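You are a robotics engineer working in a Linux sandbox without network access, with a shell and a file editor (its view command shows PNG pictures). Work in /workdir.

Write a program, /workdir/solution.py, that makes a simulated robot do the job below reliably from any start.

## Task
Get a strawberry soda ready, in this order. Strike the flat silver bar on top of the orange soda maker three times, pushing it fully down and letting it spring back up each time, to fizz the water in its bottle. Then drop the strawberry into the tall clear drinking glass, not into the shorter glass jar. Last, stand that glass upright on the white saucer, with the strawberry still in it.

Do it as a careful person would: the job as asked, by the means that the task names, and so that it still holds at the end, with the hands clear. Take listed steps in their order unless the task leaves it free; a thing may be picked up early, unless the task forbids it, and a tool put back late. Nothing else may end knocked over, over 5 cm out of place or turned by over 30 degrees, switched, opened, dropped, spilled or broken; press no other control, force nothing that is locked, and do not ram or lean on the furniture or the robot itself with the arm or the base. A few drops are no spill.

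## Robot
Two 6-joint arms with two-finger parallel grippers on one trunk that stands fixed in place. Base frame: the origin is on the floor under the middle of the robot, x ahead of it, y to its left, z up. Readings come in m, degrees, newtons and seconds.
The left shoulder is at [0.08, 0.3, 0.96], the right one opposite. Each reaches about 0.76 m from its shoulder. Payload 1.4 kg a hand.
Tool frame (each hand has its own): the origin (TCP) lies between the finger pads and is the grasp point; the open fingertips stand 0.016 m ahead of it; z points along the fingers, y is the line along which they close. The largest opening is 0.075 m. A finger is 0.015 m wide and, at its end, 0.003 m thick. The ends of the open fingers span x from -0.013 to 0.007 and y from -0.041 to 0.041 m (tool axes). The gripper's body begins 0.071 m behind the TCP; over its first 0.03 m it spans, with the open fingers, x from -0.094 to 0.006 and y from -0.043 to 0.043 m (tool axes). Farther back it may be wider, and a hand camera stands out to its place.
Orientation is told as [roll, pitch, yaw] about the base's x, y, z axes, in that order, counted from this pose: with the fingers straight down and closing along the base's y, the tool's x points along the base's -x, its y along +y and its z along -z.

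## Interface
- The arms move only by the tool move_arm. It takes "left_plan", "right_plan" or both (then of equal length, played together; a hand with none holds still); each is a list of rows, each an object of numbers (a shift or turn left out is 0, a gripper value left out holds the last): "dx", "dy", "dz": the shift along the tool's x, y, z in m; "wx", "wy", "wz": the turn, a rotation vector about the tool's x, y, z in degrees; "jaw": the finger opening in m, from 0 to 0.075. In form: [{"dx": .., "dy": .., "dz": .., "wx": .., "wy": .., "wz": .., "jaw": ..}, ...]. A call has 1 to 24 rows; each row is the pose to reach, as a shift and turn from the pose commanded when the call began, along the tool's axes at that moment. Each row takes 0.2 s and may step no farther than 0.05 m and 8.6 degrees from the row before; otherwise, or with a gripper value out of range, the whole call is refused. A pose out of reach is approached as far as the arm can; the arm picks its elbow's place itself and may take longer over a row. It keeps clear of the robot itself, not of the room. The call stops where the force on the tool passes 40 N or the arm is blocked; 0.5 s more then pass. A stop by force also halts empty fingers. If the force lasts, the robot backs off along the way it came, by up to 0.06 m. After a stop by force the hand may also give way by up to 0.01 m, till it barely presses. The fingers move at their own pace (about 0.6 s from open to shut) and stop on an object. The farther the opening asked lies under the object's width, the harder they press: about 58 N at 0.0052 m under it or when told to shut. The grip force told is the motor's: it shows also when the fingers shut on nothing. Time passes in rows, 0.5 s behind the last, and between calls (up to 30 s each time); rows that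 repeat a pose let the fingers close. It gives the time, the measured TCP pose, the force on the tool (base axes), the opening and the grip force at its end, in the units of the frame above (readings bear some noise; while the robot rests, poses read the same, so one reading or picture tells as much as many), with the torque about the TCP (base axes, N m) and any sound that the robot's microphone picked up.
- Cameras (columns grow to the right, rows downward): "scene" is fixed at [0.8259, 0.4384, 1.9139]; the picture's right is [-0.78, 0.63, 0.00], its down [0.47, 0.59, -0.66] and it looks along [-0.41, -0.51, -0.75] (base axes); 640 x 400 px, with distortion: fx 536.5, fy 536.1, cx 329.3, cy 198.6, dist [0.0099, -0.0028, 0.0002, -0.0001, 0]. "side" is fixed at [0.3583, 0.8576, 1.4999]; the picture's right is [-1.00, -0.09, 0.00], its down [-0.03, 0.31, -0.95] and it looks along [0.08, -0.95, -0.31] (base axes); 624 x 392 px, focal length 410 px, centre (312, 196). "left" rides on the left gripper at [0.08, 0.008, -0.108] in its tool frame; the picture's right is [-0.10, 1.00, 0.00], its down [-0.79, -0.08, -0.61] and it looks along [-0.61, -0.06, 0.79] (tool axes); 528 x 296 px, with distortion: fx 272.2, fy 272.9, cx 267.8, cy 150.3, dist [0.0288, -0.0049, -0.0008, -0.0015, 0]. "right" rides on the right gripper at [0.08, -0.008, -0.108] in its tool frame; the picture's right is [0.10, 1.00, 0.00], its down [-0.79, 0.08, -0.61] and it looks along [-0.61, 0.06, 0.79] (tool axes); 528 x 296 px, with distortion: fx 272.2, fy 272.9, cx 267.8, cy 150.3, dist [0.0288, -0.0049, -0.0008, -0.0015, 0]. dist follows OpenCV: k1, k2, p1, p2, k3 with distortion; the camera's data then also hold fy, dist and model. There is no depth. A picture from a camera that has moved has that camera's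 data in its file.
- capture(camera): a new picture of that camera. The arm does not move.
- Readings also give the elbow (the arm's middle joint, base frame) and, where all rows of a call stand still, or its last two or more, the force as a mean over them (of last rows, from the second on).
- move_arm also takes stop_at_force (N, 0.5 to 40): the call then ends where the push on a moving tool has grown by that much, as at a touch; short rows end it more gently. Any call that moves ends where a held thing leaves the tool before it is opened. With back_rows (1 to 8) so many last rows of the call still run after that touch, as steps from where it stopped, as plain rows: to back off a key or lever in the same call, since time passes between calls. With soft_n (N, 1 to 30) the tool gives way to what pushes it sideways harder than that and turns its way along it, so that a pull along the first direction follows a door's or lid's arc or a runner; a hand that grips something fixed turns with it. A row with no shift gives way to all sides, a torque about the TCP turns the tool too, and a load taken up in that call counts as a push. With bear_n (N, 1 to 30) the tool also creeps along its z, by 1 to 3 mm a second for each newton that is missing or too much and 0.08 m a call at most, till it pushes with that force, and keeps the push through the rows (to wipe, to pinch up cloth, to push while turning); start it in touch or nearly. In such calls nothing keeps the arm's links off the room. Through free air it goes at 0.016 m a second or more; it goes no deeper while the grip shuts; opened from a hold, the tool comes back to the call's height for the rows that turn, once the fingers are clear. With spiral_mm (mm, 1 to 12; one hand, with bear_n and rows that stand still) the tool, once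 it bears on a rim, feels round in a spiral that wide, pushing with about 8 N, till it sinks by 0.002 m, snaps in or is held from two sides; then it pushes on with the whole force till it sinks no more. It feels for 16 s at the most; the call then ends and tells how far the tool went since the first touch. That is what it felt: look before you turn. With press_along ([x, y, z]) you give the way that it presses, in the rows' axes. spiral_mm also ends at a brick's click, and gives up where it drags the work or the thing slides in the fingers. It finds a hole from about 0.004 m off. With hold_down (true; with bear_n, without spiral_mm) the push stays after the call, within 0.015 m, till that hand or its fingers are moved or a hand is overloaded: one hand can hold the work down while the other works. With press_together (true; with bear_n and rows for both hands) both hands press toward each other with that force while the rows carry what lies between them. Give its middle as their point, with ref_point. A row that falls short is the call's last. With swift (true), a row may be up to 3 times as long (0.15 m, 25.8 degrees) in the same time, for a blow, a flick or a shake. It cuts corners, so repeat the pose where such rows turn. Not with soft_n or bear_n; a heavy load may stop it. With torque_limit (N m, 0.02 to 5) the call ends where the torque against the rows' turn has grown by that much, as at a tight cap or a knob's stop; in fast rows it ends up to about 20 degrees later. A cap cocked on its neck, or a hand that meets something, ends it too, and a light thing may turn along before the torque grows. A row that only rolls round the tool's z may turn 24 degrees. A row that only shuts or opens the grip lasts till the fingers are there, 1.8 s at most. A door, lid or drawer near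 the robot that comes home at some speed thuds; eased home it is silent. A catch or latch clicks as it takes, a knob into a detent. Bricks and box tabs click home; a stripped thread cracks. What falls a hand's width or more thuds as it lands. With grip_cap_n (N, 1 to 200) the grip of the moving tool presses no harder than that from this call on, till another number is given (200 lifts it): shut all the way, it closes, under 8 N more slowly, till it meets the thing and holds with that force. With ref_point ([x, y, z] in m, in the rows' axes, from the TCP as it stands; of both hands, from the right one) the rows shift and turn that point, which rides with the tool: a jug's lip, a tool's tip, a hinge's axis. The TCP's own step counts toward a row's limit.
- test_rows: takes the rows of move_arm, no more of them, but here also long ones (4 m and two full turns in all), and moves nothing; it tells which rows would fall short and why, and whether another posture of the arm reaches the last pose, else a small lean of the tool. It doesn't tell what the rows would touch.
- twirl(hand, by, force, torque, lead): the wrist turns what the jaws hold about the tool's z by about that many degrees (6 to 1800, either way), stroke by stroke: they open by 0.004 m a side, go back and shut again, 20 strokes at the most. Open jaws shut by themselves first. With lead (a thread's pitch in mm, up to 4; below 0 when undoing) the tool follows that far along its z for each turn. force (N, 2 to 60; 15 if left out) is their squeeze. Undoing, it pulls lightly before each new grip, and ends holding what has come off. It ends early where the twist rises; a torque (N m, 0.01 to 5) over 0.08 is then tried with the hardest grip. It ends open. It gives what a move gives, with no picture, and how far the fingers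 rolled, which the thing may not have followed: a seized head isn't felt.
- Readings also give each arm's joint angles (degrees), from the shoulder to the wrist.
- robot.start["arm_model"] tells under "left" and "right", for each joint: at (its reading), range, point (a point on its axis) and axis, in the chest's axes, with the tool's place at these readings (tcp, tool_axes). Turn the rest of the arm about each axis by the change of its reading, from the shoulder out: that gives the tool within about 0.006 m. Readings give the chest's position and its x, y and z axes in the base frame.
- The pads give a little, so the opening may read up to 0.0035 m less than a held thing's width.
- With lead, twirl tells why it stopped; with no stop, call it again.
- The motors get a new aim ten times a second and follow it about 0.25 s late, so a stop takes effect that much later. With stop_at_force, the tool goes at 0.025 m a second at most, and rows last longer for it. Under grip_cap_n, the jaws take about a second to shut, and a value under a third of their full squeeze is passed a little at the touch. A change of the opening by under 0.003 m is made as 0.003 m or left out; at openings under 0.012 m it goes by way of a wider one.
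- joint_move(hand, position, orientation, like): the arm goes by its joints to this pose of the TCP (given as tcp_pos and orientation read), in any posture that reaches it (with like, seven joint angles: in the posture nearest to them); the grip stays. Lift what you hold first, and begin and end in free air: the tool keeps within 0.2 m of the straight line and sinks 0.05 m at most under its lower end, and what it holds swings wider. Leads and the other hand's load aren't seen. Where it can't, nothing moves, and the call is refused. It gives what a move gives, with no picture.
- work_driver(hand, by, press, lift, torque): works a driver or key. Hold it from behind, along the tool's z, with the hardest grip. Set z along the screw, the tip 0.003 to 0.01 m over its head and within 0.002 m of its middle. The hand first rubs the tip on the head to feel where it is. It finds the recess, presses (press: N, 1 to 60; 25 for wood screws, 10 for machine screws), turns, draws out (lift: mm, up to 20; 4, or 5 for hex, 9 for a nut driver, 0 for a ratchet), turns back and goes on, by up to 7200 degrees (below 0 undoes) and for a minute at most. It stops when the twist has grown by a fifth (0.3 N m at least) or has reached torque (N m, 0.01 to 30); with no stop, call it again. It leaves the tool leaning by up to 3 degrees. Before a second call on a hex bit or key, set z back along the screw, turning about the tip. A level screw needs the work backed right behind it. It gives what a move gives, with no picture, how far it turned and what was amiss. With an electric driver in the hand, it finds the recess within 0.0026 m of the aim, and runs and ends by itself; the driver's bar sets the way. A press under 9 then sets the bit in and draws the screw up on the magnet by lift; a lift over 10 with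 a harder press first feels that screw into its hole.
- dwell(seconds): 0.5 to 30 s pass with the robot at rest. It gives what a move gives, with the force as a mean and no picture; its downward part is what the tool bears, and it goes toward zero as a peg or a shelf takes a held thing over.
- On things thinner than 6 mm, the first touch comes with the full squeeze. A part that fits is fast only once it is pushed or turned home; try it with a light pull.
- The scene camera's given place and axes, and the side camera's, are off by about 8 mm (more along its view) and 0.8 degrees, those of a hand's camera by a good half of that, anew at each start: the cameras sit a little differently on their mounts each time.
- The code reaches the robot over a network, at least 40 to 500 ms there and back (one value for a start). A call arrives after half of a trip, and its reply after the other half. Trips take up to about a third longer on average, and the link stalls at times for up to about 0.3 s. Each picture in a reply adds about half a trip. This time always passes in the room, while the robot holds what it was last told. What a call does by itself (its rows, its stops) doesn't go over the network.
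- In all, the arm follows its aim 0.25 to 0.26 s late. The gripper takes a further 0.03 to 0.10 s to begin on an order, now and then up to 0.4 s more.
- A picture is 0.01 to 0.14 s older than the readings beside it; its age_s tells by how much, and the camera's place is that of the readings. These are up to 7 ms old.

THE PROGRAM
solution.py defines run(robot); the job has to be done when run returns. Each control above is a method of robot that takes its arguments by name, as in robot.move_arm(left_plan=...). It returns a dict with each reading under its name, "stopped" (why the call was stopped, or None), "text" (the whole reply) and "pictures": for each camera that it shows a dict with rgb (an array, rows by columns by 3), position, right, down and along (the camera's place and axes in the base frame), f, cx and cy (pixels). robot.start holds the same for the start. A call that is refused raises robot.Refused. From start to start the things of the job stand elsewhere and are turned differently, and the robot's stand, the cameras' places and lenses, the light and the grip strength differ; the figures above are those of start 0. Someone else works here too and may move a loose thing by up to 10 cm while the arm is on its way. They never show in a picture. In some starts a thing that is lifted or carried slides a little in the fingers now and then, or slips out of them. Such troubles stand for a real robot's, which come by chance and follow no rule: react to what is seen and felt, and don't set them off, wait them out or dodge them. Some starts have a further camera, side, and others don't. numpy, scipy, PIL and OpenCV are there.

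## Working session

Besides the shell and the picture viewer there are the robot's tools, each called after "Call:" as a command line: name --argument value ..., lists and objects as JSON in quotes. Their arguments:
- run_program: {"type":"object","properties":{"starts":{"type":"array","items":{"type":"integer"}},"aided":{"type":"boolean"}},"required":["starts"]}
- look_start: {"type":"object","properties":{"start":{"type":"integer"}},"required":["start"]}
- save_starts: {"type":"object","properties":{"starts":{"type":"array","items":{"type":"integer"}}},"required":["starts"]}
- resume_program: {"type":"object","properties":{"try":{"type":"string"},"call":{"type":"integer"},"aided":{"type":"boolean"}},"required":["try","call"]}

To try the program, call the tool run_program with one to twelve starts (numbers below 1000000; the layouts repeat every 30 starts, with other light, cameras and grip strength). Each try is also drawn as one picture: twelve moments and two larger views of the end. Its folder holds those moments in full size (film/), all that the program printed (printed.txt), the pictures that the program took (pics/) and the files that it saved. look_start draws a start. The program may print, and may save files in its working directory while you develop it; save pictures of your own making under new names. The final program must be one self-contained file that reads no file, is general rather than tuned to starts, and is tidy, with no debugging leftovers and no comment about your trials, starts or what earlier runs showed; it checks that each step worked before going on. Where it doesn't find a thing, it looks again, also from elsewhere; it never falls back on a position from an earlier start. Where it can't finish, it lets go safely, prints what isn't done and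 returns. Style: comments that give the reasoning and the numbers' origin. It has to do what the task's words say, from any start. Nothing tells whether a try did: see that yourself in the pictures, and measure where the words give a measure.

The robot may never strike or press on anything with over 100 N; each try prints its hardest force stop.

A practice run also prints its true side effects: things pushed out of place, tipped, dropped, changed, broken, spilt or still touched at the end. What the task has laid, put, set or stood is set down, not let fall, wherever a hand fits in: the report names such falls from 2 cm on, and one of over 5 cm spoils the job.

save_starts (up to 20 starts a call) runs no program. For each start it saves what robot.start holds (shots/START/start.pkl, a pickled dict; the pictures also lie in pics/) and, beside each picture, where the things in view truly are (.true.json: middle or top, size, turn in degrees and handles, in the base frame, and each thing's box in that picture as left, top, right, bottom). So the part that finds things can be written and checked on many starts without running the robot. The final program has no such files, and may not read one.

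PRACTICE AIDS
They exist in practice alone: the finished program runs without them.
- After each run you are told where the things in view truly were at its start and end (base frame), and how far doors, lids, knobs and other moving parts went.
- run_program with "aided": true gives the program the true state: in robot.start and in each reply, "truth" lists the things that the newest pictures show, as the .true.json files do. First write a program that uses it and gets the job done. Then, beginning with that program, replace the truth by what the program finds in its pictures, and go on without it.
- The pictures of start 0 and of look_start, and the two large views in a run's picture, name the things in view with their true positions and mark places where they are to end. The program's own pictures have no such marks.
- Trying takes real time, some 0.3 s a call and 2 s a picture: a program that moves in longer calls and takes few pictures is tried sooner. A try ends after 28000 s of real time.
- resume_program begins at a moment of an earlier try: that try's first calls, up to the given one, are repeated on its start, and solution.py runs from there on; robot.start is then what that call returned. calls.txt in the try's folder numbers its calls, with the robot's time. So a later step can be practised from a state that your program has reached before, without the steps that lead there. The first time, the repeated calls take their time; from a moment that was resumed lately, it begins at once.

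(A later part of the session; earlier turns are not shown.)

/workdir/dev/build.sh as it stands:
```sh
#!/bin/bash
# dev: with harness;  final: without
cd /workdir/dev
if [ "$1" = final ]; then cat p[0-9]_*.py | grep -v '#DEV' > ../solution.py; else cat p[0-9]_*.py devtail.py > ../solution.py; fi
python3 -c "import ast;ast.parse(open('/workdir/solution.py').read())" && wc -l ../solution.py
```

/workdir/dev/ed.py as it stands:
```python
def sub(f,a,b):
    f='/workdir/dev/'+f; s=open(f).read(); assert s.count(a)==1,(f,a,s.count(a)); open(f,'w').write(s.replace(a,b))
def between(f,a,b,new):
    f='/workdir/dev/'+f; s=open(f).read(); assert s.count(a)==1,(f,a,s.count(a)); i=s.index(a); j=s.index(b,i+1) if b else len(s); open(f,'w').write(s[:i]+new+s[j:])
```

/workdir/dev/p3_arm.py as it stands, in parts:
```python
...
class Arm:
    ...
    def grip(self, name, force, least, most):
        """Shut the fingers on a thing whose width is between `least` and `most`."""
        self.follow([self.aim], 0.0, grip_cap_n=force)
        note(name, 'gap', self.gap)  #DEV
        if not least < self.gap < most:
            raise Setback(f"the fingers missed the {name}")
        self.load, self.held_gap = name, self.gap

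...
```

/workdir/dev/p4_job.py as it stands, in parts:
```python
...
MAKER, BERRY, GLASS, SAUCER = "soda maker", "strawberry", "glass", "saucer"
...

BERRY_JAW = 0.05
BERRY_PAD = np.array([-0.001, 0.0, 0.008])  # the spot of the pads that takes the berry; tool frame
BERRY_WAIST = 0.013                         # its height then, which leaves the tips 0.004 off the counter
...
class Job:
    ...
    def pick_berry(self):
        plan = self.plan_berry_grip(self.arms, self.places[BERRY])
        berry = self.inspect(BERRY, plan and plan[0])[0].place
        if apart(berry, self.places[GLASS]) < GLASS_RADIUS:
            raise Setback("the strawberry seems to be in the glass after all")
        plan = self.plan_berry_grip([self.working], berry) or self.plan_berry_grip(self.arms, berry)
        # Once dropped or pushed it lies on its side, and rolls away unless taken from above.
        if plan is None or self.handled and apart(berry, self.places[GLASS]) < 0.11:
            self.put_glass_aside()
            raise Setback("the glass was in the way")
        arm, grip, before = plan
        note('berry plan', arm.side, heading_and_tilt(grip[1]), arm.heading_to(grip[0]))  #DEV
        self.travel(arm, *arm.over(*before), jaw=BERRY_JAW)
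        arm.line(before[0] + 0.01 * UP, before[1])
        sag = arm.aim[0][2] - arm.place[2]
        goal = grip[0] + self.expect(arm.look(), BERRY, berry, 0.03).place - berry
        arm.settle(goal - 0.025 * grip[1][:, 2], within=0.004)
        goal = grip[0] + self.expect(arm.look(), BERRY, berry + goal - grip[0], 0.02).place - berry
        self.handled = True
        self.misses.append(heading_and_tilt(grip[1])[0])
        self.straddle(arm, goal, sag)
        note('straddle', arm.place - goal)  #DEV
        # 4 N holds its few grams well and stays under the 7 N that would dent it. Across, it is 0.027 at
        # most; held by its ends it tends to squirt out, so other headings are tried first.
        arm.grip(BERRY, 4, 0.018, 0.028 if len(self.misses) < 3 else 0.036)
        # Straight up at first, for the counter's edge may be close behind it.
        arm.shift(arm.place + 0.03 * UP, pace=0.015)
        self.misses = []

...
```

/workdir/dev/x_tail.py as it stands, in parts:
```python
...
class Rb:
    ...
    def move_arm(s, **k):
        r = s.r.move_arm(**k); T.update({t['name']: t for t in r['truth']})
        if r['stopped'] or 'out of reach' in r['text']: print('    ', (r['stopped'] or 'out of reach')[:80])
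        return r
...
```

```bash
cd /workdir && cat > solution.py <<'EOF'
import numpy as np
def run(robot):
    s = 'left' if robot.start['left_tcp_pos'][2] < 0.95 else 'right'
    def mv(jaw, n=1, **k):
        return robot.move_arm(**{s + '_plan': [{'jaw': jaw}] * n}, **k)
    t = [robot.start['time_s']]
    def f(r):
        dt = r['time_s'] - t[0]; t[0] = r['time_s']
        return f"{dt:.1f} {r[s + '_finger_gap'] * 1000:.1f}/{r[s + '_grasp_force']:.1f}"
    for k in range(40):
        f(mv(0.075, grip_cap_n=200)); c = f(mv(0.049))[4:8]
        a = mv(0.0, grip_cap_n=5); fa = f(a); b = robot.dwell(seconds=1); fb = f(b)[4:]
        print(c, fa, fb if abs(a[s + '_finger_gap'] - b[s + '_finger_gap']) > 0.00015 else '', end='| ' if k % 8 < 7 else '\n')
    mv(0.05)
EOF
```

```text
(no output)
```

Call:
resume_program --try "033_start52" --call 85

```text
start 52: the program ran to its end; ended at 375 s after 161 calls; force stops 0; side effects: none; picture: runs/049_start52/film.png
truly, at the start (base frame, m): soda maker lever middle [0.716, 0.02, 1.245], turned to -0.0 degrees (shut 0.0, open 8.0); strawberry middle [0.5, -0.026, 0.905], turned -40.0 degrees; water glass middle [0.388, -0.132, 0.945], turned 135.0 degrees; saucer middle [0.518, 0.106, 0.902], turned -1.0 degrees; scrub brush middle [0.46, 0.44, 0.925], turned 90.0 degrees; utensil drawer middle [0.55, 0.25, 0.748], slid to 0.0 (shut 0.0, open 0.359); spoon drawer middle [0.551, -0.335, 0.748], slid to 0.0 (shut 0.0, open 0.359); ice bin middle [0.66, -0.344, 0.965], turned -90.0 degrees; ice maker water jug middle [0.659, -0.456, 0.995], turned -90.0 degrees; filtered water jug middle [0.715, 0.3, 0.964], turned -90.0 degrees; gravity water filter middle [0.73, 0.3, 0.989], turned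 -90.0 degrees; berry bowl middle [0.48, -0.7, 0.916], turned 90.0 degrees; wrap drawer middle [0.545, 0.25, 0.518], slid to 0.0 (shut 0.0, open 0.359)
truly, at the end (base frame, m): soda maker lever middle [0.715, 0.015, 1.245], turned to -0.0 degrees (shut 0.0, open 8.0); strawberry middle [0.5, -0.028, 0.905], turned -38.0 degrees; water glass middle [0.388, -0.132, 0.945], turned 135.0 degrees; saucer middle [0.518, 0.106, 0.902], turned -1.0 degrees; soda maker bottle middle [0.679, 0.014, 1.012], turned -88.0 degrees; scrub brush middle [0.46, 0.44, 0.925], turned 90.0 degrees; soda maker seal middle [0.68, 0.014, 1.138], slid to -0.0 (shut 0.0, open 0.008); soda maker middle [0.73, 0.016, 1.055], turned -88.0 degrees; utensil drawer middle [0.55, 0.25, 0.748], slid to 0.0 (shut 0.0, open 0.359); yogurt jar middle [0.53, 0.58, 0.933], turned -90.0 degrees; ice bin middle [0.66, -0.344, 0.965], turned -90.0 degrees; water filter tap middle [0.68, 0.267, 1.068], turned to -0.0 degrees (shut 0.0, open 90.0); filtered water jug middle [0.715, 0.3, 0.964], turned -90.0 degrees; gravity water filter middle [0.73, 0.3, 0.989], turned -90.0 degrees; yogurt maker button middle [0.638, 0.53, 0.934], slid to -0.0 (shut 0.0, open 0.004); yogurt starter cup middle [0.5, 0.74, 0.92], turned 90.0 degrees
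truly, parts that move: soda maker lever turns from 0 (shut) to 8 (open) degrees: -0 at the start, -0 to -0 on the way, -0 at the end; utensil drawer slides from 0 (shut) to 359 (open) mm: 0 at the start, 0 to 0 on the way, 0 at the end; spoon drawer slides from 0 (shut) to 359 (open) mm: 0 at the start, 0 to 0 on the way, 0 at the end; wrap drawer slides from 0 (shut) to 359 (open) mm: 0 at the start, 0 to 0 on the way, 0 at the end; soda maker seal slides from 0 (shut) to 8 (open) mm: -0 at the start, -0 to -0 on the way, -0 at the end; water filter tap turns from 0 (shut) to 90 (open) degrees: -0 at the start, -0 to -0 on the way, -0 at the end; yogurt maker button slides from 0 (shut) to 4 (open) mm: -0 at the start, -0 to -0 on the way, -0 at the end
49.0 2.3 24.7/4.3 | 49.0 2.3 24.7/4.0 | 49.0 2.3 25.0/5.5 | 49.0 2.3 25.0/5.5 | 49.0 2.3 25.0/4.5 | 49.0 2.3 25.0/5.6 | 49.0 2.3 25.0/4.9 | 49.0 2.3 23.5/11.8 
49.0 2.3 22.9/8.4 | 49.0 2.3 22.9/8.9 | 49.0 2.3 23.3/6.4 | 49.0 2.3 23.2/5.8 | 49.0 2.3 23.4/5.8 | 49.3 2.6 23.0/7.5 | 49.0 2.3 22.9/8.5 | 49.0 2.3 23.2/5.7 
49.0 2.3 22.9/9.0 | 48.5 2.6 23.2/6.7 | 49.0 2.3 23.2/5.6 | 49.0 2.6 22.8/7.9 | 49.0 2.4 23.3/5.4 | 49.0 2.4 23.2/5.9 | 49.0 2.4 23.2/6.0 | 49.0 2.4 23.2/5.9 
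49.0 2.4 23.3/6.4 | 48.5 2.4 23.2/6.9 | 49.0 2.6 22.9/8.7 | 49.0 2.4 23.3/5.4 | 48.6 2.9 23.2/6.9 | 49.0 2.3 23.3/5.4 | 49.0 2.3 23.4/5.9 | 48.7 2.3 23.2/6.2 
49.0 2.3 23.2/6.0 | 48.6 2.3 23.2/6.7 | 49.0 2.5 23.2/5.6 | 49.0 2.3 23.3/6.8 | 48.5 2.3 23.2/6.3 | 49.0 2.5 23.3/7.1 | 49.0 2.3 23.2/6.0 | 49.0 2.4 23.2/5.8
```

Call:
resume_program --try "033_start50" --call 89

```text
start 50: the program ran to its end; ended at 388 s after 161 calls; force stops 0; side effects: none; picture: runs/050_start50/film.png
truly, at the start (base frame, m): soda maker lever middle [0.666, -0.03, 1.245], turned to -0.0 degrees (shut 0.0, open 8.0); strawberry middle [0.437, -0.009, 0.905], turned 101.0 degrees; water glass middle [0.431, -0.117, 0.945], turned 21.0 degrees; saucer middle [0.397, 0.204, 0.902], turned 101.0 degrees; scrub brush middle [0.41, 0.39, 0.925], turned 90.0 degrees; yogurt jar middle [0.48, 0.53, 0.933], turned -90.0 degrees; ice maker button middle [0.576, -0.51, 1.15], slid to -0.0 (shut 0.0, open 0.004); utensil drawer middle [0.5, 0.2, 0.748], slid to 0.0 (shut 0.0, open 0.359); berry bowl middle [0.43, -0.75, 0.916], turned 90.0 degrees; filtered water jug middle [0.665, 0.25, 0.964], turned -90.0 degrees; ice maker water jug middle [0.609, -0.506, 0.995], turned -90.0 degrees; gravity water filter middle [0.68, 0.25, 0.989], turned -90.0 degrees; water filter crock middle [0.68, 0.25, 1.143], turned -90.0 degrees; spoon drawer middle [0.501, -0.385, 0.748], slid to 0.0 (shut 0.0, open 0.359); ice bin middle [0.61, -0.394, 0.965], turned -90.0 degrees; yogurt starter cup middle [0.45, 0.69, 0.92], turned 90.0 degrees
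truly, at the end (base frame, m): soda maker lever middle [0.666, -0.03, 1.245], turned to -0.0 degrees (shut 0.0, open 8.0); strawberry middle [0.434, -0.01, 0.905], turned 93.0 degrees; water glass middle [0.431, -0.125, 0.945], turned 23.0 degrees; saucer middle [0.397, 0.204, 0.902], turned 101.0 degrees; soda maker bottle middle [0.63, -0.03, 1.012], turned -90.0 degrees; scrub brush middle [0.41, 0.39, 0.925], turned 90.0 degrees; utensil drawer middle [0.5, 0.2, 0.748], slid to 0.0 (shut 0.0, open 0.359); yogurt jar middle [0.48, 0.53, 0.933], turned -90.0 degrees; soda maker seal middle [0.63, -0.03, 1.138], slid to -0.0 (shut 0.0, open 0.008); soda maker middle [0.68, -0.03, 1.055], turned -90.0 degrees; filtered water jug middle [0.665, 0.25, 0.964], turned -90.0 degrees; yogurt starter cup middle [0.45, 0.69, 0.92], turned 90.0 degrees; gravity water filter middle [0.68, 0.25, 0.989], turned -90.0 degrees; yogurt maker button middle [0.588, 0.48, 0.934], slid to -0.0 (shut 0.0, open 0.004); spoon drawer middle [0.501, -0.385, 0.748], slid to 0.0 (shut 0.0, open 0.359); ice bin middle [0.61, -0.394, 0.965], turned -90.0 degrees
truly, parts that move: soda maker lever turns from 0 (shut) to 8 (open) degrees: -0 at the start, -0 to -0 on the way, -0 at the end; ice maker button slides from 0 (shut) to 4 (open) mm: -0 at the start, -0 to -0 on the way, -0 at the end; utensil drawer slides from 0 (shut) to 359 (open) mm: 0 at the start, 0 to 0 on the way, 0 at the end; spoon drawer slides from 0 (shut) to 359 (open) mm: 0 at the start, 0 to 0 on the way, 0 at the end; soda maker seal slides from 0 (shut) to 8 (open) mm: -0 at the start, -0 to -0 on the way, -0 at the end; yogurt maker button slides from 0 (shut) to 4 (open) mm: -0 at the start, -0 to -0 on the way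, -0 at the end
48.8 2.2 25.2/3.1 | 49.6 2.4 25.2/3.8 | 48.8 2.4 24.6/5.5 | 48.8 2.4 24.6/6.0 | 49.0 2.2 24.0/9.1 | 49.0 2.5 24.8/4.8 | 48.8 2.5 24.6/5.4 | 49.0 2.4 24.8/4.4 
48.6 2.3 25.2/3.4 | 48.8 2.5 24.6/5.2 | 49.0 2.5 24.8/5.1 | 48.4 2.5 24.6/5.9 | 49.0 2.2 24.0/8.9 | 48.8 2.4 24.8/5.2 | 48.8 2.4 24.8/5.0 | 48.4 2.4 24.6/5.6 
49.0 2.8 23.6/13.9 23.4/6.6| 49.0 2.5 23.4/6.3 | 48.8 3.2 22.6/7.1 | 48.8 2.6 22.6/7.3 | 49.0 2.4 22.6/7.2 | 49.0 2.4 22.8/6.3 | 48.8 2.6 22.6/8.4 | 49.0 2.6 22.8/5.4 
48.8 2.7 22.4/7.5 | 49.0 2.7 22.6/7.3 | 49.0 2.6 22.4/7.6 | 48.4 2.7 22.4/8.9 | 48.6 2.5 22.8/6.0 | 48.8 2.7 22.6/7.0 | 49.0 2.6 22.4/7.3 | 49.0 2.6 22.4/7.5 
49.0 2.4 22.8/5.2 | 48.8 2.6 22.4/7.1 | 48.6 2.4 22.6/6.2 | 49.4 2.7 22.6/6.0 | 49.0 2.7 22.4/6.8 | 48.8 2.4 22.8/5.1 | 48.8 2.5 22.8/5.9 | 48.4 2.4 22.4/8.3
```

```bash
cd /workdir/dev && for f in p[0-9]_*.py; do cp $f old/${f%.py}_c9.py; done && python3 - <<'EOF'
from ed import *
sub('p4_job.py','BERRY_JAW = 0.05\n','BERRY_JAW = 0.049                           # leaves 0.011 a side\n')
sub('p4_job.py','''        # 4 N holds its few grams well and stays under the 7 N that would dent it. Across, it is 0.027 at
        # most; held by its ends it tends to squirt out, so other headings are tried first.
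        arm.grip(BERRY, 4,''','''        # 5 N stays under the 7 N that would dent it; a slacker grip is apt to tighten with a jerk. Across,
        # it is 0.027 at most; held by its ends it tends to squirt out, so other headings are tried first.
        arm.grip(BERRY, 5,''')
EOF
./build.sh
```

```text
1363 ../solution.py
```

Call:
run_program --starts '[57,58,59,60,61,62,66,72]' --aided true

```text
start 57: the program ran to its end; ended at 220 s after 177 calls; force stops 0; side effects: none; picture: runs/051_start57/film.png
truly, at the start (base frame, m): soda maker lever middle [0.716, -0.08, 1.245], turned to -0.0 degrees (shut 0.0, open 8.0); strawberry middle [0.435, -0.03, 0.905], turned -165.0 degrees; water glass middle [0.537, -0.28, 0.945], turned -164.0 degrees; saucer middle [0.521, 0.153, 0.902], turned -146.0 degrees; scrub brush middle [0.46, 0.34, 0.925], turned 90.0 degrees; yogurt jar middle [0.53, 0.48, 0.933], turned -90.0 degrees; spoon drawer middle [0.551, -0.435, 0.748], slid to 0.0 (shut 0.0, open 0.359); utensil drawer middle [0.55, 0.15, 0.748], slid to 0.0 (shut 0.0, open 0.359); yogurt maker button middle [0.638, 0.43, 0.934], slid to -0.0 (shut 0.0, open 0.004); yogurt starter cup middle [0.5, 0.64, 0.92], turned 90.0 degrees; ice bin middle [0.66, -0.444, 0.965], turned -90.0 degrees; filtered water jug middle [0.715, 0.2, 0.964], turned -90.0 degrees; water filter tap middle [0.68, 0.167, 1.068], turned to -0.0 degrees (shut 0.0, open 90.0); gravity water filter middle [0.73, 0.2, 0.989], turned -90.0 degrees; soda maker bottle middle [0.68, -0.08, 1.012], turned -90.0 degrees; yogurt maker middle [0.715, 0.48, 0.955], turned -90.0 degrees
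truly, at the end (base frame, m): soda maker lever middle [0.716, -0.08, 1.245], turned to -0.0 degrees (shut 0.0, open 8.0); strawberry middle [0.52, 0.167, 0.92], turned -176.0 degrees; water glass middle [0.515, 0.156, 0.95], turned -122.0 degrees; saucer middle [0.521, 0.153, 0.902], turned -146.0 degrees; scrub brush middle [0.46, 0.34, 0.925], turned 90.0 degrees; yogurt jar middle [0.53, 0.48, 0.933], turned -90.0 degrees; yogurt starter cup middle [0.5, 0.64, 0.92], turned 90.0 degrees; ice maker button middle [0.626, -0.56, 1.15], slid to -0.0 (shut 0.0, open 0.004); yogurt maker button middle [0.638, 0.43, 0.934], slid to -0.0 (shut 0.0, open 0.004); ice bin middle [0.66, -0.444, 0.965], turned -90.0 degrees; ice maker water jug middle [0.659, -0.556, 0.995], turned -90.0 degrees
truly, parts that move: soda maker lever turns from 0 (shut) to 8 (open) degrees: -0 at the start, -0 to 7.3 on the way, -0 at the end; spoon drawer slides from 0 (shut) to 359 (open) mm: 0 at the start, 0 to 0 on the way, 0 at the end; utensil drawer slides from 0 (shut) to 359 (open) mm: 0 at the start, 0 to 0 on the way, 0 at the end; yogurt maker button slides from 0 (shut) to 4 (open) mm: -0 at the start, -0 to -0 on the way, -0 at the end; water filter tap turns from 0 (shut) to 90 (open) degrees: -0 at the start, -0 to -0 on the way, -0 at the end; ice maker button slides from 0 (shut) to 4 (open) mm: -0 at the start, -0 to -0 on the way, -0 at the end; soda maker seal slides from 0 (shut) to 8 (open) mm: -0 at the start, -0 to 6.8 on the way, -0 at the end; yogurt maker lid turns from 0 (shut) to 100 (open) degrees: -0 at the start, -0 to -0 on the way, -0 at the end
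cpu 53

start 58: the program ran to its end; ended at 233 s after 170 calls; force stops 0; side effects: none; picture: runs/051_start58/film.png
truly, at the start (base frame, m): soda maker lever middle [0.716, -0.08, 1.245], turned to -0.0 degrees (shut 0.0, open 8.0); strawberry middle [0.541, -0.027, 0.905], turned 72.0 degrees; water glass middle [0.388, -0.206, 0.945], turned 15.0 degrees; saucer middle [0.522, 0.126, 0.902], turned 10.0 degrees; scrub brush middle [0.46, 0.34, 0.925], turned 90.0 degrees; yogurt jar middle [0.53, 0.48, 0.933], turned -90.0 degrees; spoon drawer middle [0.551, -0.435, 0.748], slid to 0.0 (shut 0.0, open 0.359); utensil drawer middle [0.55, 0.15, 0.748], slid to 0.0 (shut 0.0, open 0.359); yogurt maker button middle [0.638, 0.43, 0.934], slid to -0.0 (shut 0.0, open 0.004); ice bin middle [0.66, -0.444, 0.965], turned -90.0 degrees; yogurt starter cup middle [0.5, 0.64, 0.92], turned 90.0 degrees; ice maker water jug middle [0.659, -0.556, 0.995], turned -90.0 degrees; filtered water jug middle [0.715, 0.2, 0.964], turned -90.0 degrees; water filter tap middle [0.68, 0.167, 1.068], turned to -0.0 degrees (shut 0.0, open 90.0); gravity water filter middle [0.73, 0.2, 0.989], turned -90.0 degrees; yogurt maker middle [0.715, 0.48, 0.955], turned -90.0 degrees
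truly, at the end (base frame, m): soda maker lever middle [0.716, -0.08, 1.245], turned to -0.0 degrees (shut 0.0, open 8.0); strawberry middle [0.521, 0.111, 0.92], turned 99.0 degrees; water glass middle [0.526, 0.121, 0.95], turned 48.0 degrees; saucer middle [0.522, 0.126, 0.902], turned 10.0 degrees; scrub brush middle [0.46, 0.34, 0.925], turned 90.0 degrees; yogurt jar middle [0.53, 0.48, 0.933], turned -90.0 degrees; yogurt starter cup middle [0.5, 0.64, 0.92], turned 90.0 degrees; ice maker button middle [0.626, -0.56, 1.15], slid to -0.0 (shut 0.0, open 0.004); yogurt maker button middle [0.638, 0.43, 0.934], slid to -0.0 (shut 0.0, open 0.004); ice bin middle [0.66, -0.444, 0.965], turned -90.0 degrees; ice maker water jug middle [0.659, -0.556, 0.995], turned -90.0 degrees
truly, parts that move: soda maker lever turns from 0 (shut) to 8 (open) degrees: -0 at the start, -0 to 7.3 on the way, -0 at the end; spoon drawer slides from 0 (shut) to 359 (open) mm: 0 at the start, 0 to 0 on the way, 0 at the end; utensil drawer slides from 0 (shut) to 359 (open) mm: 0 at the start, 0 to 0 on the way, 0 at the end; yogurt maker button slides from 0 (shut) to 4 (open) mm: -0 at the start, -0 to -0 on the way, -0 at the end; water filter tap turns from 0 (shut) to 90 (open) degrees: -0 at the start, -0 to -0 on the way, -0 at the end; ice maker button slides from 0 (shut) to 4 (open) mm: -0 at the start, -0 to -0 on the way, -0 at the end; soda maker seal slides from 0 (shut) to 8 (open) mm: -0 at the start, -0 to 6.8 on the way, -0 at the end
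cpu 50

start 59: the program ran to its end; ended at 297 s after 201 calls; force stops 0; side effects: none; picture: runs/051_start59/film.png
truly, at the start (base frame, m): soda maker lever middle [0.766, 0.22, 1.245], turned to -0.0 degrees (shut 0.0, open 8.0); strawberry middle [0.544, 0.153, 0.905], turned -20.0 degrees; water glass middle [0.539, -0.035, 0.945], turned -50.0 degrees; saucer middle [0.482, 0.391, 0.902], turned -158.0 degrees; berry bowl middle [0.53, -0.5, 0.916], turned 90.0 degrees; utensil drawer middle [0.6, 0.45, 0.748], slid to 0.0 (shut 0.0, open 0.359); spoon drawer middle [0.601, -0.135, 0.748], slid to 0.0 (shut 0.0, open 0.359); scrub brush middle [0.51, 0.64, 0.925], turned 90.0 degrees; ice maker water jug middle [0.709, -0.256, 0.995], turned -90.0 degrees; soda maker bottle middle [0.73, 0.22, 1.012], turned -90.0 degrees; ice bin middle [0.71, -0.144, 0.965], turned -90.0 degrees
truly, at the end (base frame, m): soda maker lever middle [0.766, 0.22, 1.245], turned to -0.0 degrees (shut 0.0, open 8.0); strawberry middle [0.483, 0.393, 0.919], turned 26.0 degrees; water glass middle [0.487, 0.392, 0.95], turned -7.0 degrees; saucer middle [0.482, 0.391, 0.902], turned -158.0 degrees; berry bowl middle [0.53, -0.5, 0.916], turned 90.0 degrees; scrub brush middle [0.51, 0.64, 0.925], turned 90.0 degrees
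truly, parts that move: soda maker lever turns from 0 (shut) to 8 (open) degrees: -0 at the start, -0 to 7.3 on the way, -0 at the end; utensil drawer slides from 0 (shut) to 359 (open) mm: 0 at the start, 0 to 0 on the way, 0 at the end; spoon drawer slides from 0 (shut) to 359 (open) mm: 0 at the start, 0 to 0 on the way, 0 at the end; soda maker seal slides from 0 (shut) to 8 (open) mm: -0 at the start, -0 to 6.8 on the way, -0 at the end; ice maker button slides from 0 (shut) to 4 (open) mm: -0 at the start, -0 to -0 on the way, -0 at the end; water filter tap turns from 0 (shut) to 90 (open) degrees: -0 at the start, -0 to -0 on the way, -0 at the end; yogurt maker button slides from 0 (shut) to 4 (open) mm: -0 at the start, -0 to -0 on the way, -0 at the end
cpu 50

start 60: the program ran to its end; ended at 228 s after 166 calls; force stops 0; side effects: none; picture: runs/051_start60/film.png
truly, at the start (base frame, m): soda maker lever middle [0.716, -0.08, 1.245], turned to -0.0 degrees (shut 0.0, open 8.0); strawberry middle [0.419, -0.131, 0.905], turned -74.0 degrees; water glass middle [0.503, -0.128, 0.945], turned 41.0 degrees; saucer middle [0.481, 0.111, 0.902], turned -14.0 degrees; scrub brush middle [0.46, 0.34, 0.925], turned 90.0 degrees; yogurt jar middle [0.53, 0.48, 0.933], turned -90.0 degrees; spoon drawer middle [0.551, -0.435, 0.748], slid to 0.0 (shut 0.0, open 0.359); utensil drawer middle [0.55, 0.15, 0.748], slid to 0.0 (shut 0.0, open 0.359); yogurt maker button middle [0.638, 0.43, 0.934], slid to -0.0 (shut 0.0, open 0.004); yogurt starter cup middle [0.5, 0.64, 0.92], turned 90.0 degrees; ice bin middle [0.66, -0.444, 0.965], turned -90.0 degrees; filtered water jug middle [0.715, 0.2, 0.964], turned -90.0 degrees;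 water filter tap middle [0.68, 0.167, 1.068], turned to -0.0 degrees (shut 0.0, open 90.0); gravity water filter middle [0.73, 0.2, 0.989], turned -90.0 degrees; soda maker bottle middle [0.68, -0.08, 1.012], turned -90.0 degrees
truly, at the end (base frame, m): soda maker lever middle [0.716, -0.08, 1.245], turned to -0.0 degrees (shut 0.0, open 8.0); strawberry middle [0.471, 0.103, 0.921], turned -43.0 degrees; water glass middle [0.48, 0.113, 0.95], turned 64.0 degrees; saucer middle [0.481, 0.111, 0.902], turned -15.0 degrees; scrub brush middle [0.46, 0.34, 0.925], turned 90.0 degrees; yogurt jar middle [0.53, 0.48, 0.933], turned -90.0 degrees; yogurt starter cup middle [0.5, 0.64, 0.92], turned 90.0 degrees; ice maker button middle [0.626, -0.56, 1.15], slid to -0.0 (shut 0.0, open 0.004); yogurt maker button middle [0.638, 0.43, 0.934], slid to -0.0 (shut 0.0, open 0.004); ice maker water jug middle [0.659, -0.556, 0.995], turned -90.0 degrees; ice bin middle [0.66, -0.444, 0.965], turned -90.0 degrees
truly, parts that move: soda maker lever turns from 0 (shut) to 8 (open) degrees: -0 at the start, -0 to 7.3 on the way, -0 at the end; spoon drawer slides from 0 (shut) to 359 (open) mm: 0 at the start, 0 to 0 on the way, 0 at the end; utensil drawer slides from 0 (shut) to 359 (open) mm: 0 at the start, 0 to 0 on the way, 0 at the end; yogurt maker button slides from 0 (shut) to 4 (open) mm: -0 at the start, -0 to -0 on the way, -0 at the end; water filter tap turns from 0 (shut) to 90 (open) degrees: -0 at the start, -0 to -0 on the way, -0 at the end; ice maker button slides from 0 (shut) to 4 (open) mm: -0 at the start, -0 to -0 on the way, -0 at the end; soda maker seal slides from 0 (shut) to 8 (open) mm: -0 at the start, -0 to 6.8 on the way, -0 at the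 end
cpu 44

start 61: the program ran to its end; ended at 232 s after 175 calls; force stops 0; side effects: none; picture: runs/051_start61/film.png
truly, at the start (base frame, m): soda maker lever middle [0.766, 0.22, 1.245], turned to -0.0 degrees (shut 0.0, open 8.0); strawberry middle [0.416, 0.127, 0.905], turned -113.0 degrees; water glass middle [0.499, 0.105, 0.945], turned -49.0 degrees; saucer middle [0.506, 0.436, 0.902], turned 94.0 degrees; berry bowl middle [0.53, -0.5, 0.916], turned 90.0 degrees; utensil drawer middle [0.6, 0.45, 0.748], slid to 0.0 (shut 0.0, open 0.359); spoon drawer middle [0.601, -0.135, 0.748], slid to 0.0 (shut 0.0, open 0.359); scrub brush middle [0.51, 0.64, 0.925], turned 90.0 degrees; ice maker water jug middle [0.709, -0.256, 0.995], turned -90.0 degrees; soda maker bottle middle [0.73, 0.22, 1.012], turned -90.0 degrees; ice bin middle [0.71, -0.144, 0.965], turned -90.0 degrees
truly, at the end (base frame, m): soda maker lever middle [0.766, 0.22, 1.245], turned to -0.0 degrees (shut 0.0, open 8.0); strawberry middle [0.518, 0.44, 0.92], turned -65.0 degrees; water glass middle [0.511, 0.437, 0.95], turned -6.0 degrees; saucer middle [0.506, 0.436, 0.902], turned 94.0 degrees; berry bowl middle [0.53, -0.5, 0.916], turned 90.0 degrees; scrub brush middle [0.51, 0.64, 0.925], turned 90.0 degrees; ice maker button middle [0.676, -0.26, 1.15], slid to -0.0 (shut 0.0, open 0.004)
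truly, parts that move: soda maker lever turns from 0 (shut) to 8 (open) degrees: -0 at the start, -0 to 7.3 on the way, -0 at the end; utensil drawer slides from 0 (shut) to 359 (open) mm: 0 at the start, 0 to 0 on the way, 0 at the end; spoon drawer slides from 0 (shut) to 359 (open) mm: 0 at the start, 0 to 0 on the way, 0 at the end; soda maker seal slides from 0 (shut) to 8 (open) mm: -0 at the start, -0 to 6.8 on the way, -0 at the end; ice maker button slides from 0 (shut) to 4 (open) mm: -0 at the start, -0 to -0 on the way, -0 at the end; water filter tap turns from 0 (shut) to 90 (open) degrees: -0 at the start, -0 to -0 on the way, -0 at the end; yogurt maker button slides from 0 (shut) to 4 (open) mm: -0 at the start, -0 to -0 on the way, -0 at the end
cpu 52

start 62: the program ran to its end; ended at 219 s after 158 calls; force stops 0; side effects: none; picture: runs/051_start62/film.png
truly, at the start (base frame, m): soda maker lever middle [0.716, -0.08, 1.245], turned to -0.0 degrees (shut 0.0, open 8.0); strawberry middle [0.431, -0.032, 0.905], turned -94.0 degrees; water glass middle [0.508, -0.28, 0.945], turned -27.0 degrees; saucer middle [0.493, 0.149, 0.902], turned 38.0 degrees; scrub brush middle [0.46, 0.34, 0.925], turned 90.0 degrees; yogurt jar middle [0.53, 0.48, 0.933], turned -90.0 degrees; spoon drawer middle [0.551, -0.435, 0.748], slid to 0.0 (shut 0.0, open 0.359); utensil drawer middle [0.55, 0.15, 0.748], slid to 0.0 (shut 0.0, open 0.359); yogurt maker button middle [0.638, 0.43, 0.934], slid to -0.0 (shut 0.0, open 0.004); yogurt starter cup middle [0.5, 0.64, 0.92], turned 90.0 degrees; ice bin middle [0.66, -0.444, 0.965], turned -90.0 degrees; filtered water jug middle [0.715, 0.2, 0.964], turned -90.0 degrees; water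 filter tap middle [0.68, 0.167, 1.068], turned to -0.0 degrees (shut 0.0, open 90.0); gravity water filter middle [0.73, 0.2, 0.989], turned -90.0 degrees; soda maker bottle middle [0.68, -0.08, 1.012], turned -90.0 degrees
truly, at the end (base frame, m): soda maker lever middle [0.716, -0.08, 1.245], turned to -0.0 degrees (shut 0.0, open 8.0); strawberry middle [0.503, 0.16, 0.92], turned -70.0 degrees; water glass middle [0.495, 0.15, 0.95], turned 19.0 degrees; saucer middle [0.493, 0.149, 0.902], turned 38.0 degrees; scrub brush middle [0.46, 0.34, 0.925], turned 90.0 degrees; yogurt jar middle [0.53, 0.48, 0.933], turned -90.0 degrees; yogurt starter cup middle [0.5, 0.64, 0.92], turned 90.0 degrees; ice maker button middle [0.626, -0.56, 1.15], slid to -0.0 (shut 0.0, open 0.004); yogurt maker button middle [0.638, 0.43, 0.934], slid to -0.0 (shut 0.0, open 0.004); ice maker water jug middle [0.659, -0.556, 0.995], turned -90.0 degrees; ice bin middle [0.66, -0.444, 0.965], turned -90.0 degrees
truly, parts that move: soda maker lever turns from 0 (shut) to 8 (open) degrees: -0 at the start, -0 to 7.3 on the way, -0 at the end; spoon drawer slides from 0 (shut) to 359 (open) mm: 0 at the start, 0 to 0 on the way, 0 at the end; utensil drawer slides from 0 (shut) to 359 (open) mm: 0 at the start, 0 to 0 on the way, 0 at the end; yogurt maker button slides from 0 (shut) to 4 (open) mm: -0 at the start, -0 to -0 on the way, -0 at the end; water filter tap turns from 0 (shut) to 90 (open) degrees: -0 at the start, -0 to -0 on the way, -0 at the end; ice maker button slides from 0 (shut) to 4 (open) mm: -0 at the start, -0 to -0 on the way, -0 at the end; soda maker seal slides from 0 (shut) to 8 (open) mm: -0 at the start, -0 to 6.8 on the way, -0 at the end
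cpu 51

start 66: the program ran to its end; ended at 222 s after 178 calls; force stops 0; side effects: none; picture: runs/051_start66/film.png
truly, at the start (base frame, m): soda maker lever middle [0.766, 0.22, 1.245], turned to -0.0 degrees (shut 0.0, open 8.0); strawberry middle [0.459, 0.263, 0.905], turned 101.0 degrees; water glass middle [0.55, 0.098, 0.945], turned -168.0 degrees; saucer middle [0.492, 0.396, 0.902], turned -27.0 degrees; berry bowl middle [0.53, -0.5, 0.916], turned 90.0 degrees; spoon drawer middle [0.601, -0.135, 0.748], slid to 0.0 (shut 0.0, open 0.359); utensil drawer middle [0.6, 0.45, 0.748], slid to 0.0 (shut 0.0, open 0.359); scrub brush middle [0.51, 0.64, 0.925], turned 90.0 degrees; ice maker water jug middle [0.709, -0.256, 0.995], turned -90.0 degrees; soda maker bottle middle [0.73, 0.22, 1.012], turned -90.0 degrees; ice bin middle [0.71, -0.144, 0.965], turned -90.0 degrees
truly, at the end (base frame, m): soda maker lever middle [0.766, 0.22, 1.245], turned to -0.0 degrees (shut 0.0, open 8.0); strawberry middle [0.515, 0.157, 0.915], turned 82.0 degrees; water glass middle [0.503, 0.161, 0.945], turned -159.0 degrees; saucer middle [0.492, 0.396, 0.902], turned -27.0 degrees; berry bowl middle [0.53, -0.5, 0.916], turned 90.0 degrees; scrub brush middle [0.51, 0.64, 0.925], turned 90.0 degrees
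truly, parts that move: soda maker lever turns from 0 (shut) to 8 (open) degrees: -0 at the start, -0 to 2.3 on the way, -0 at the end; spoon drawer slides from 0 (shut) to 359 (open) mm: 0 at the start, 0 to 0 on the way, 0 at the end; utensil drawer slides from 0 (shut) to 359 (open) mm: 0 at the start, 0 to 0 on the way, 0 at the end; soda maker seal slides from 0 (shut) to 8 (open) mm: -0 at the start, -0 to 2.1 on the way, -0 at the end; ice maker button slides from 0 (shut) to 4 (open) mm: -0 at the start, -0 to -0 on the way, -0 at the end; water filter tap turns from 0 (shut) to 90 (open) degrees: -0 at the start, -0 to -0 on the way, -0 at the end
Not done: stand the glass on the saucer (no hand can get at the saucer).
cpu 48

start 72: the program ran to its end; ended at 223 s after 172 calls; force stops 0; side effects: berry broken; picture: runs/051_start72/film.png
truly, at the start (base frame, m): soda maker lever middle [0.766, 0.17, 1.245], turned to -0.0 degrees (shut 0.0, open 8.0); strawberry middle [0.568, 0.193, 0.905], turned -172.0 degrees; water glass middle [0.502, 0.014, 0.945], turned -88.0 degrees; saucer middle [0.479, 0.376, 0.902], turned 109.0 degrees; berry bowl middle [0.53, -0.55, 0.916], turned 90.0 degrees; utensil drawer middle [0.6, 0.4, 0.748], slid to 0.0 (shut 0.0, open 0.359); spoon drawer middle [0.601, -0.185, 0.748], slid to 0.0 (shut 0.0, open 0.359); scrub brush middle [0.51, 0.59, 0.925], turned 90.0 degrees; ice maker water jug middle [0.709, -0.306, 0.995], turned -90.0 degrees; ice bin middle [0.71, -0.194, 0.965], turned -90.0 degrees
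truly, at the end (base frame, m): soda maker lever middle [0.766, 0.17, 1.245], turned to -0.0 degrees (shut 0.0, open 8.0); strawberry middle [0.496, 0.365, 0.92], turned -139.0 degrees; water glass middle [0.485, 0.376, 0.95], turned -45.0 degrees; saucer middle [0.479, 0.376, 0.902], turned 109.0 degrees; berry bowl middle [0.53, -0.55, 0.916], turned 90.0 degrees; scrub brush middle [0.51, 0.59, 0.925], turned 90.0 degrees; ice maker button middle [0.676, -0.31, 1.15], slid to -0.0 (shut 0.0, open 0.004)
truly, parts that move: soda maker lever turns from 0 (shut) to 8 (open) degrees: -0 at the start, -0 to 7.3 on the way, -0 at the end; utensil drawer slides from 0 (shut) to 359 (open) mm: 0 at the start, 0 to 0 on the way, 0 at the end; spoon drawer slides from 0 (shut) to 359 (open) mm: 0 at the start, 0 to 0 on the way, 0 at the end; soda maker seal slides from 0 (shut) to 8 (open) mm: -0 at the start, -0 to 6.8 on the way, -0 at the end; ice maker button slides from 0 (shut) to 4 (open) mm: -0 at the start, -0 to -0 on the way, -0 at the end; water filter tap turns from 0 (shut) to 90 (open) degrees: -0 at the start, -0 to -0 on the way, -0 at the end; yogurt maker button slides from 0 (shut) to 4 (open) mm: -0 at the start, -0 to -0 on the way, -0 at the end
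cpu 44
```

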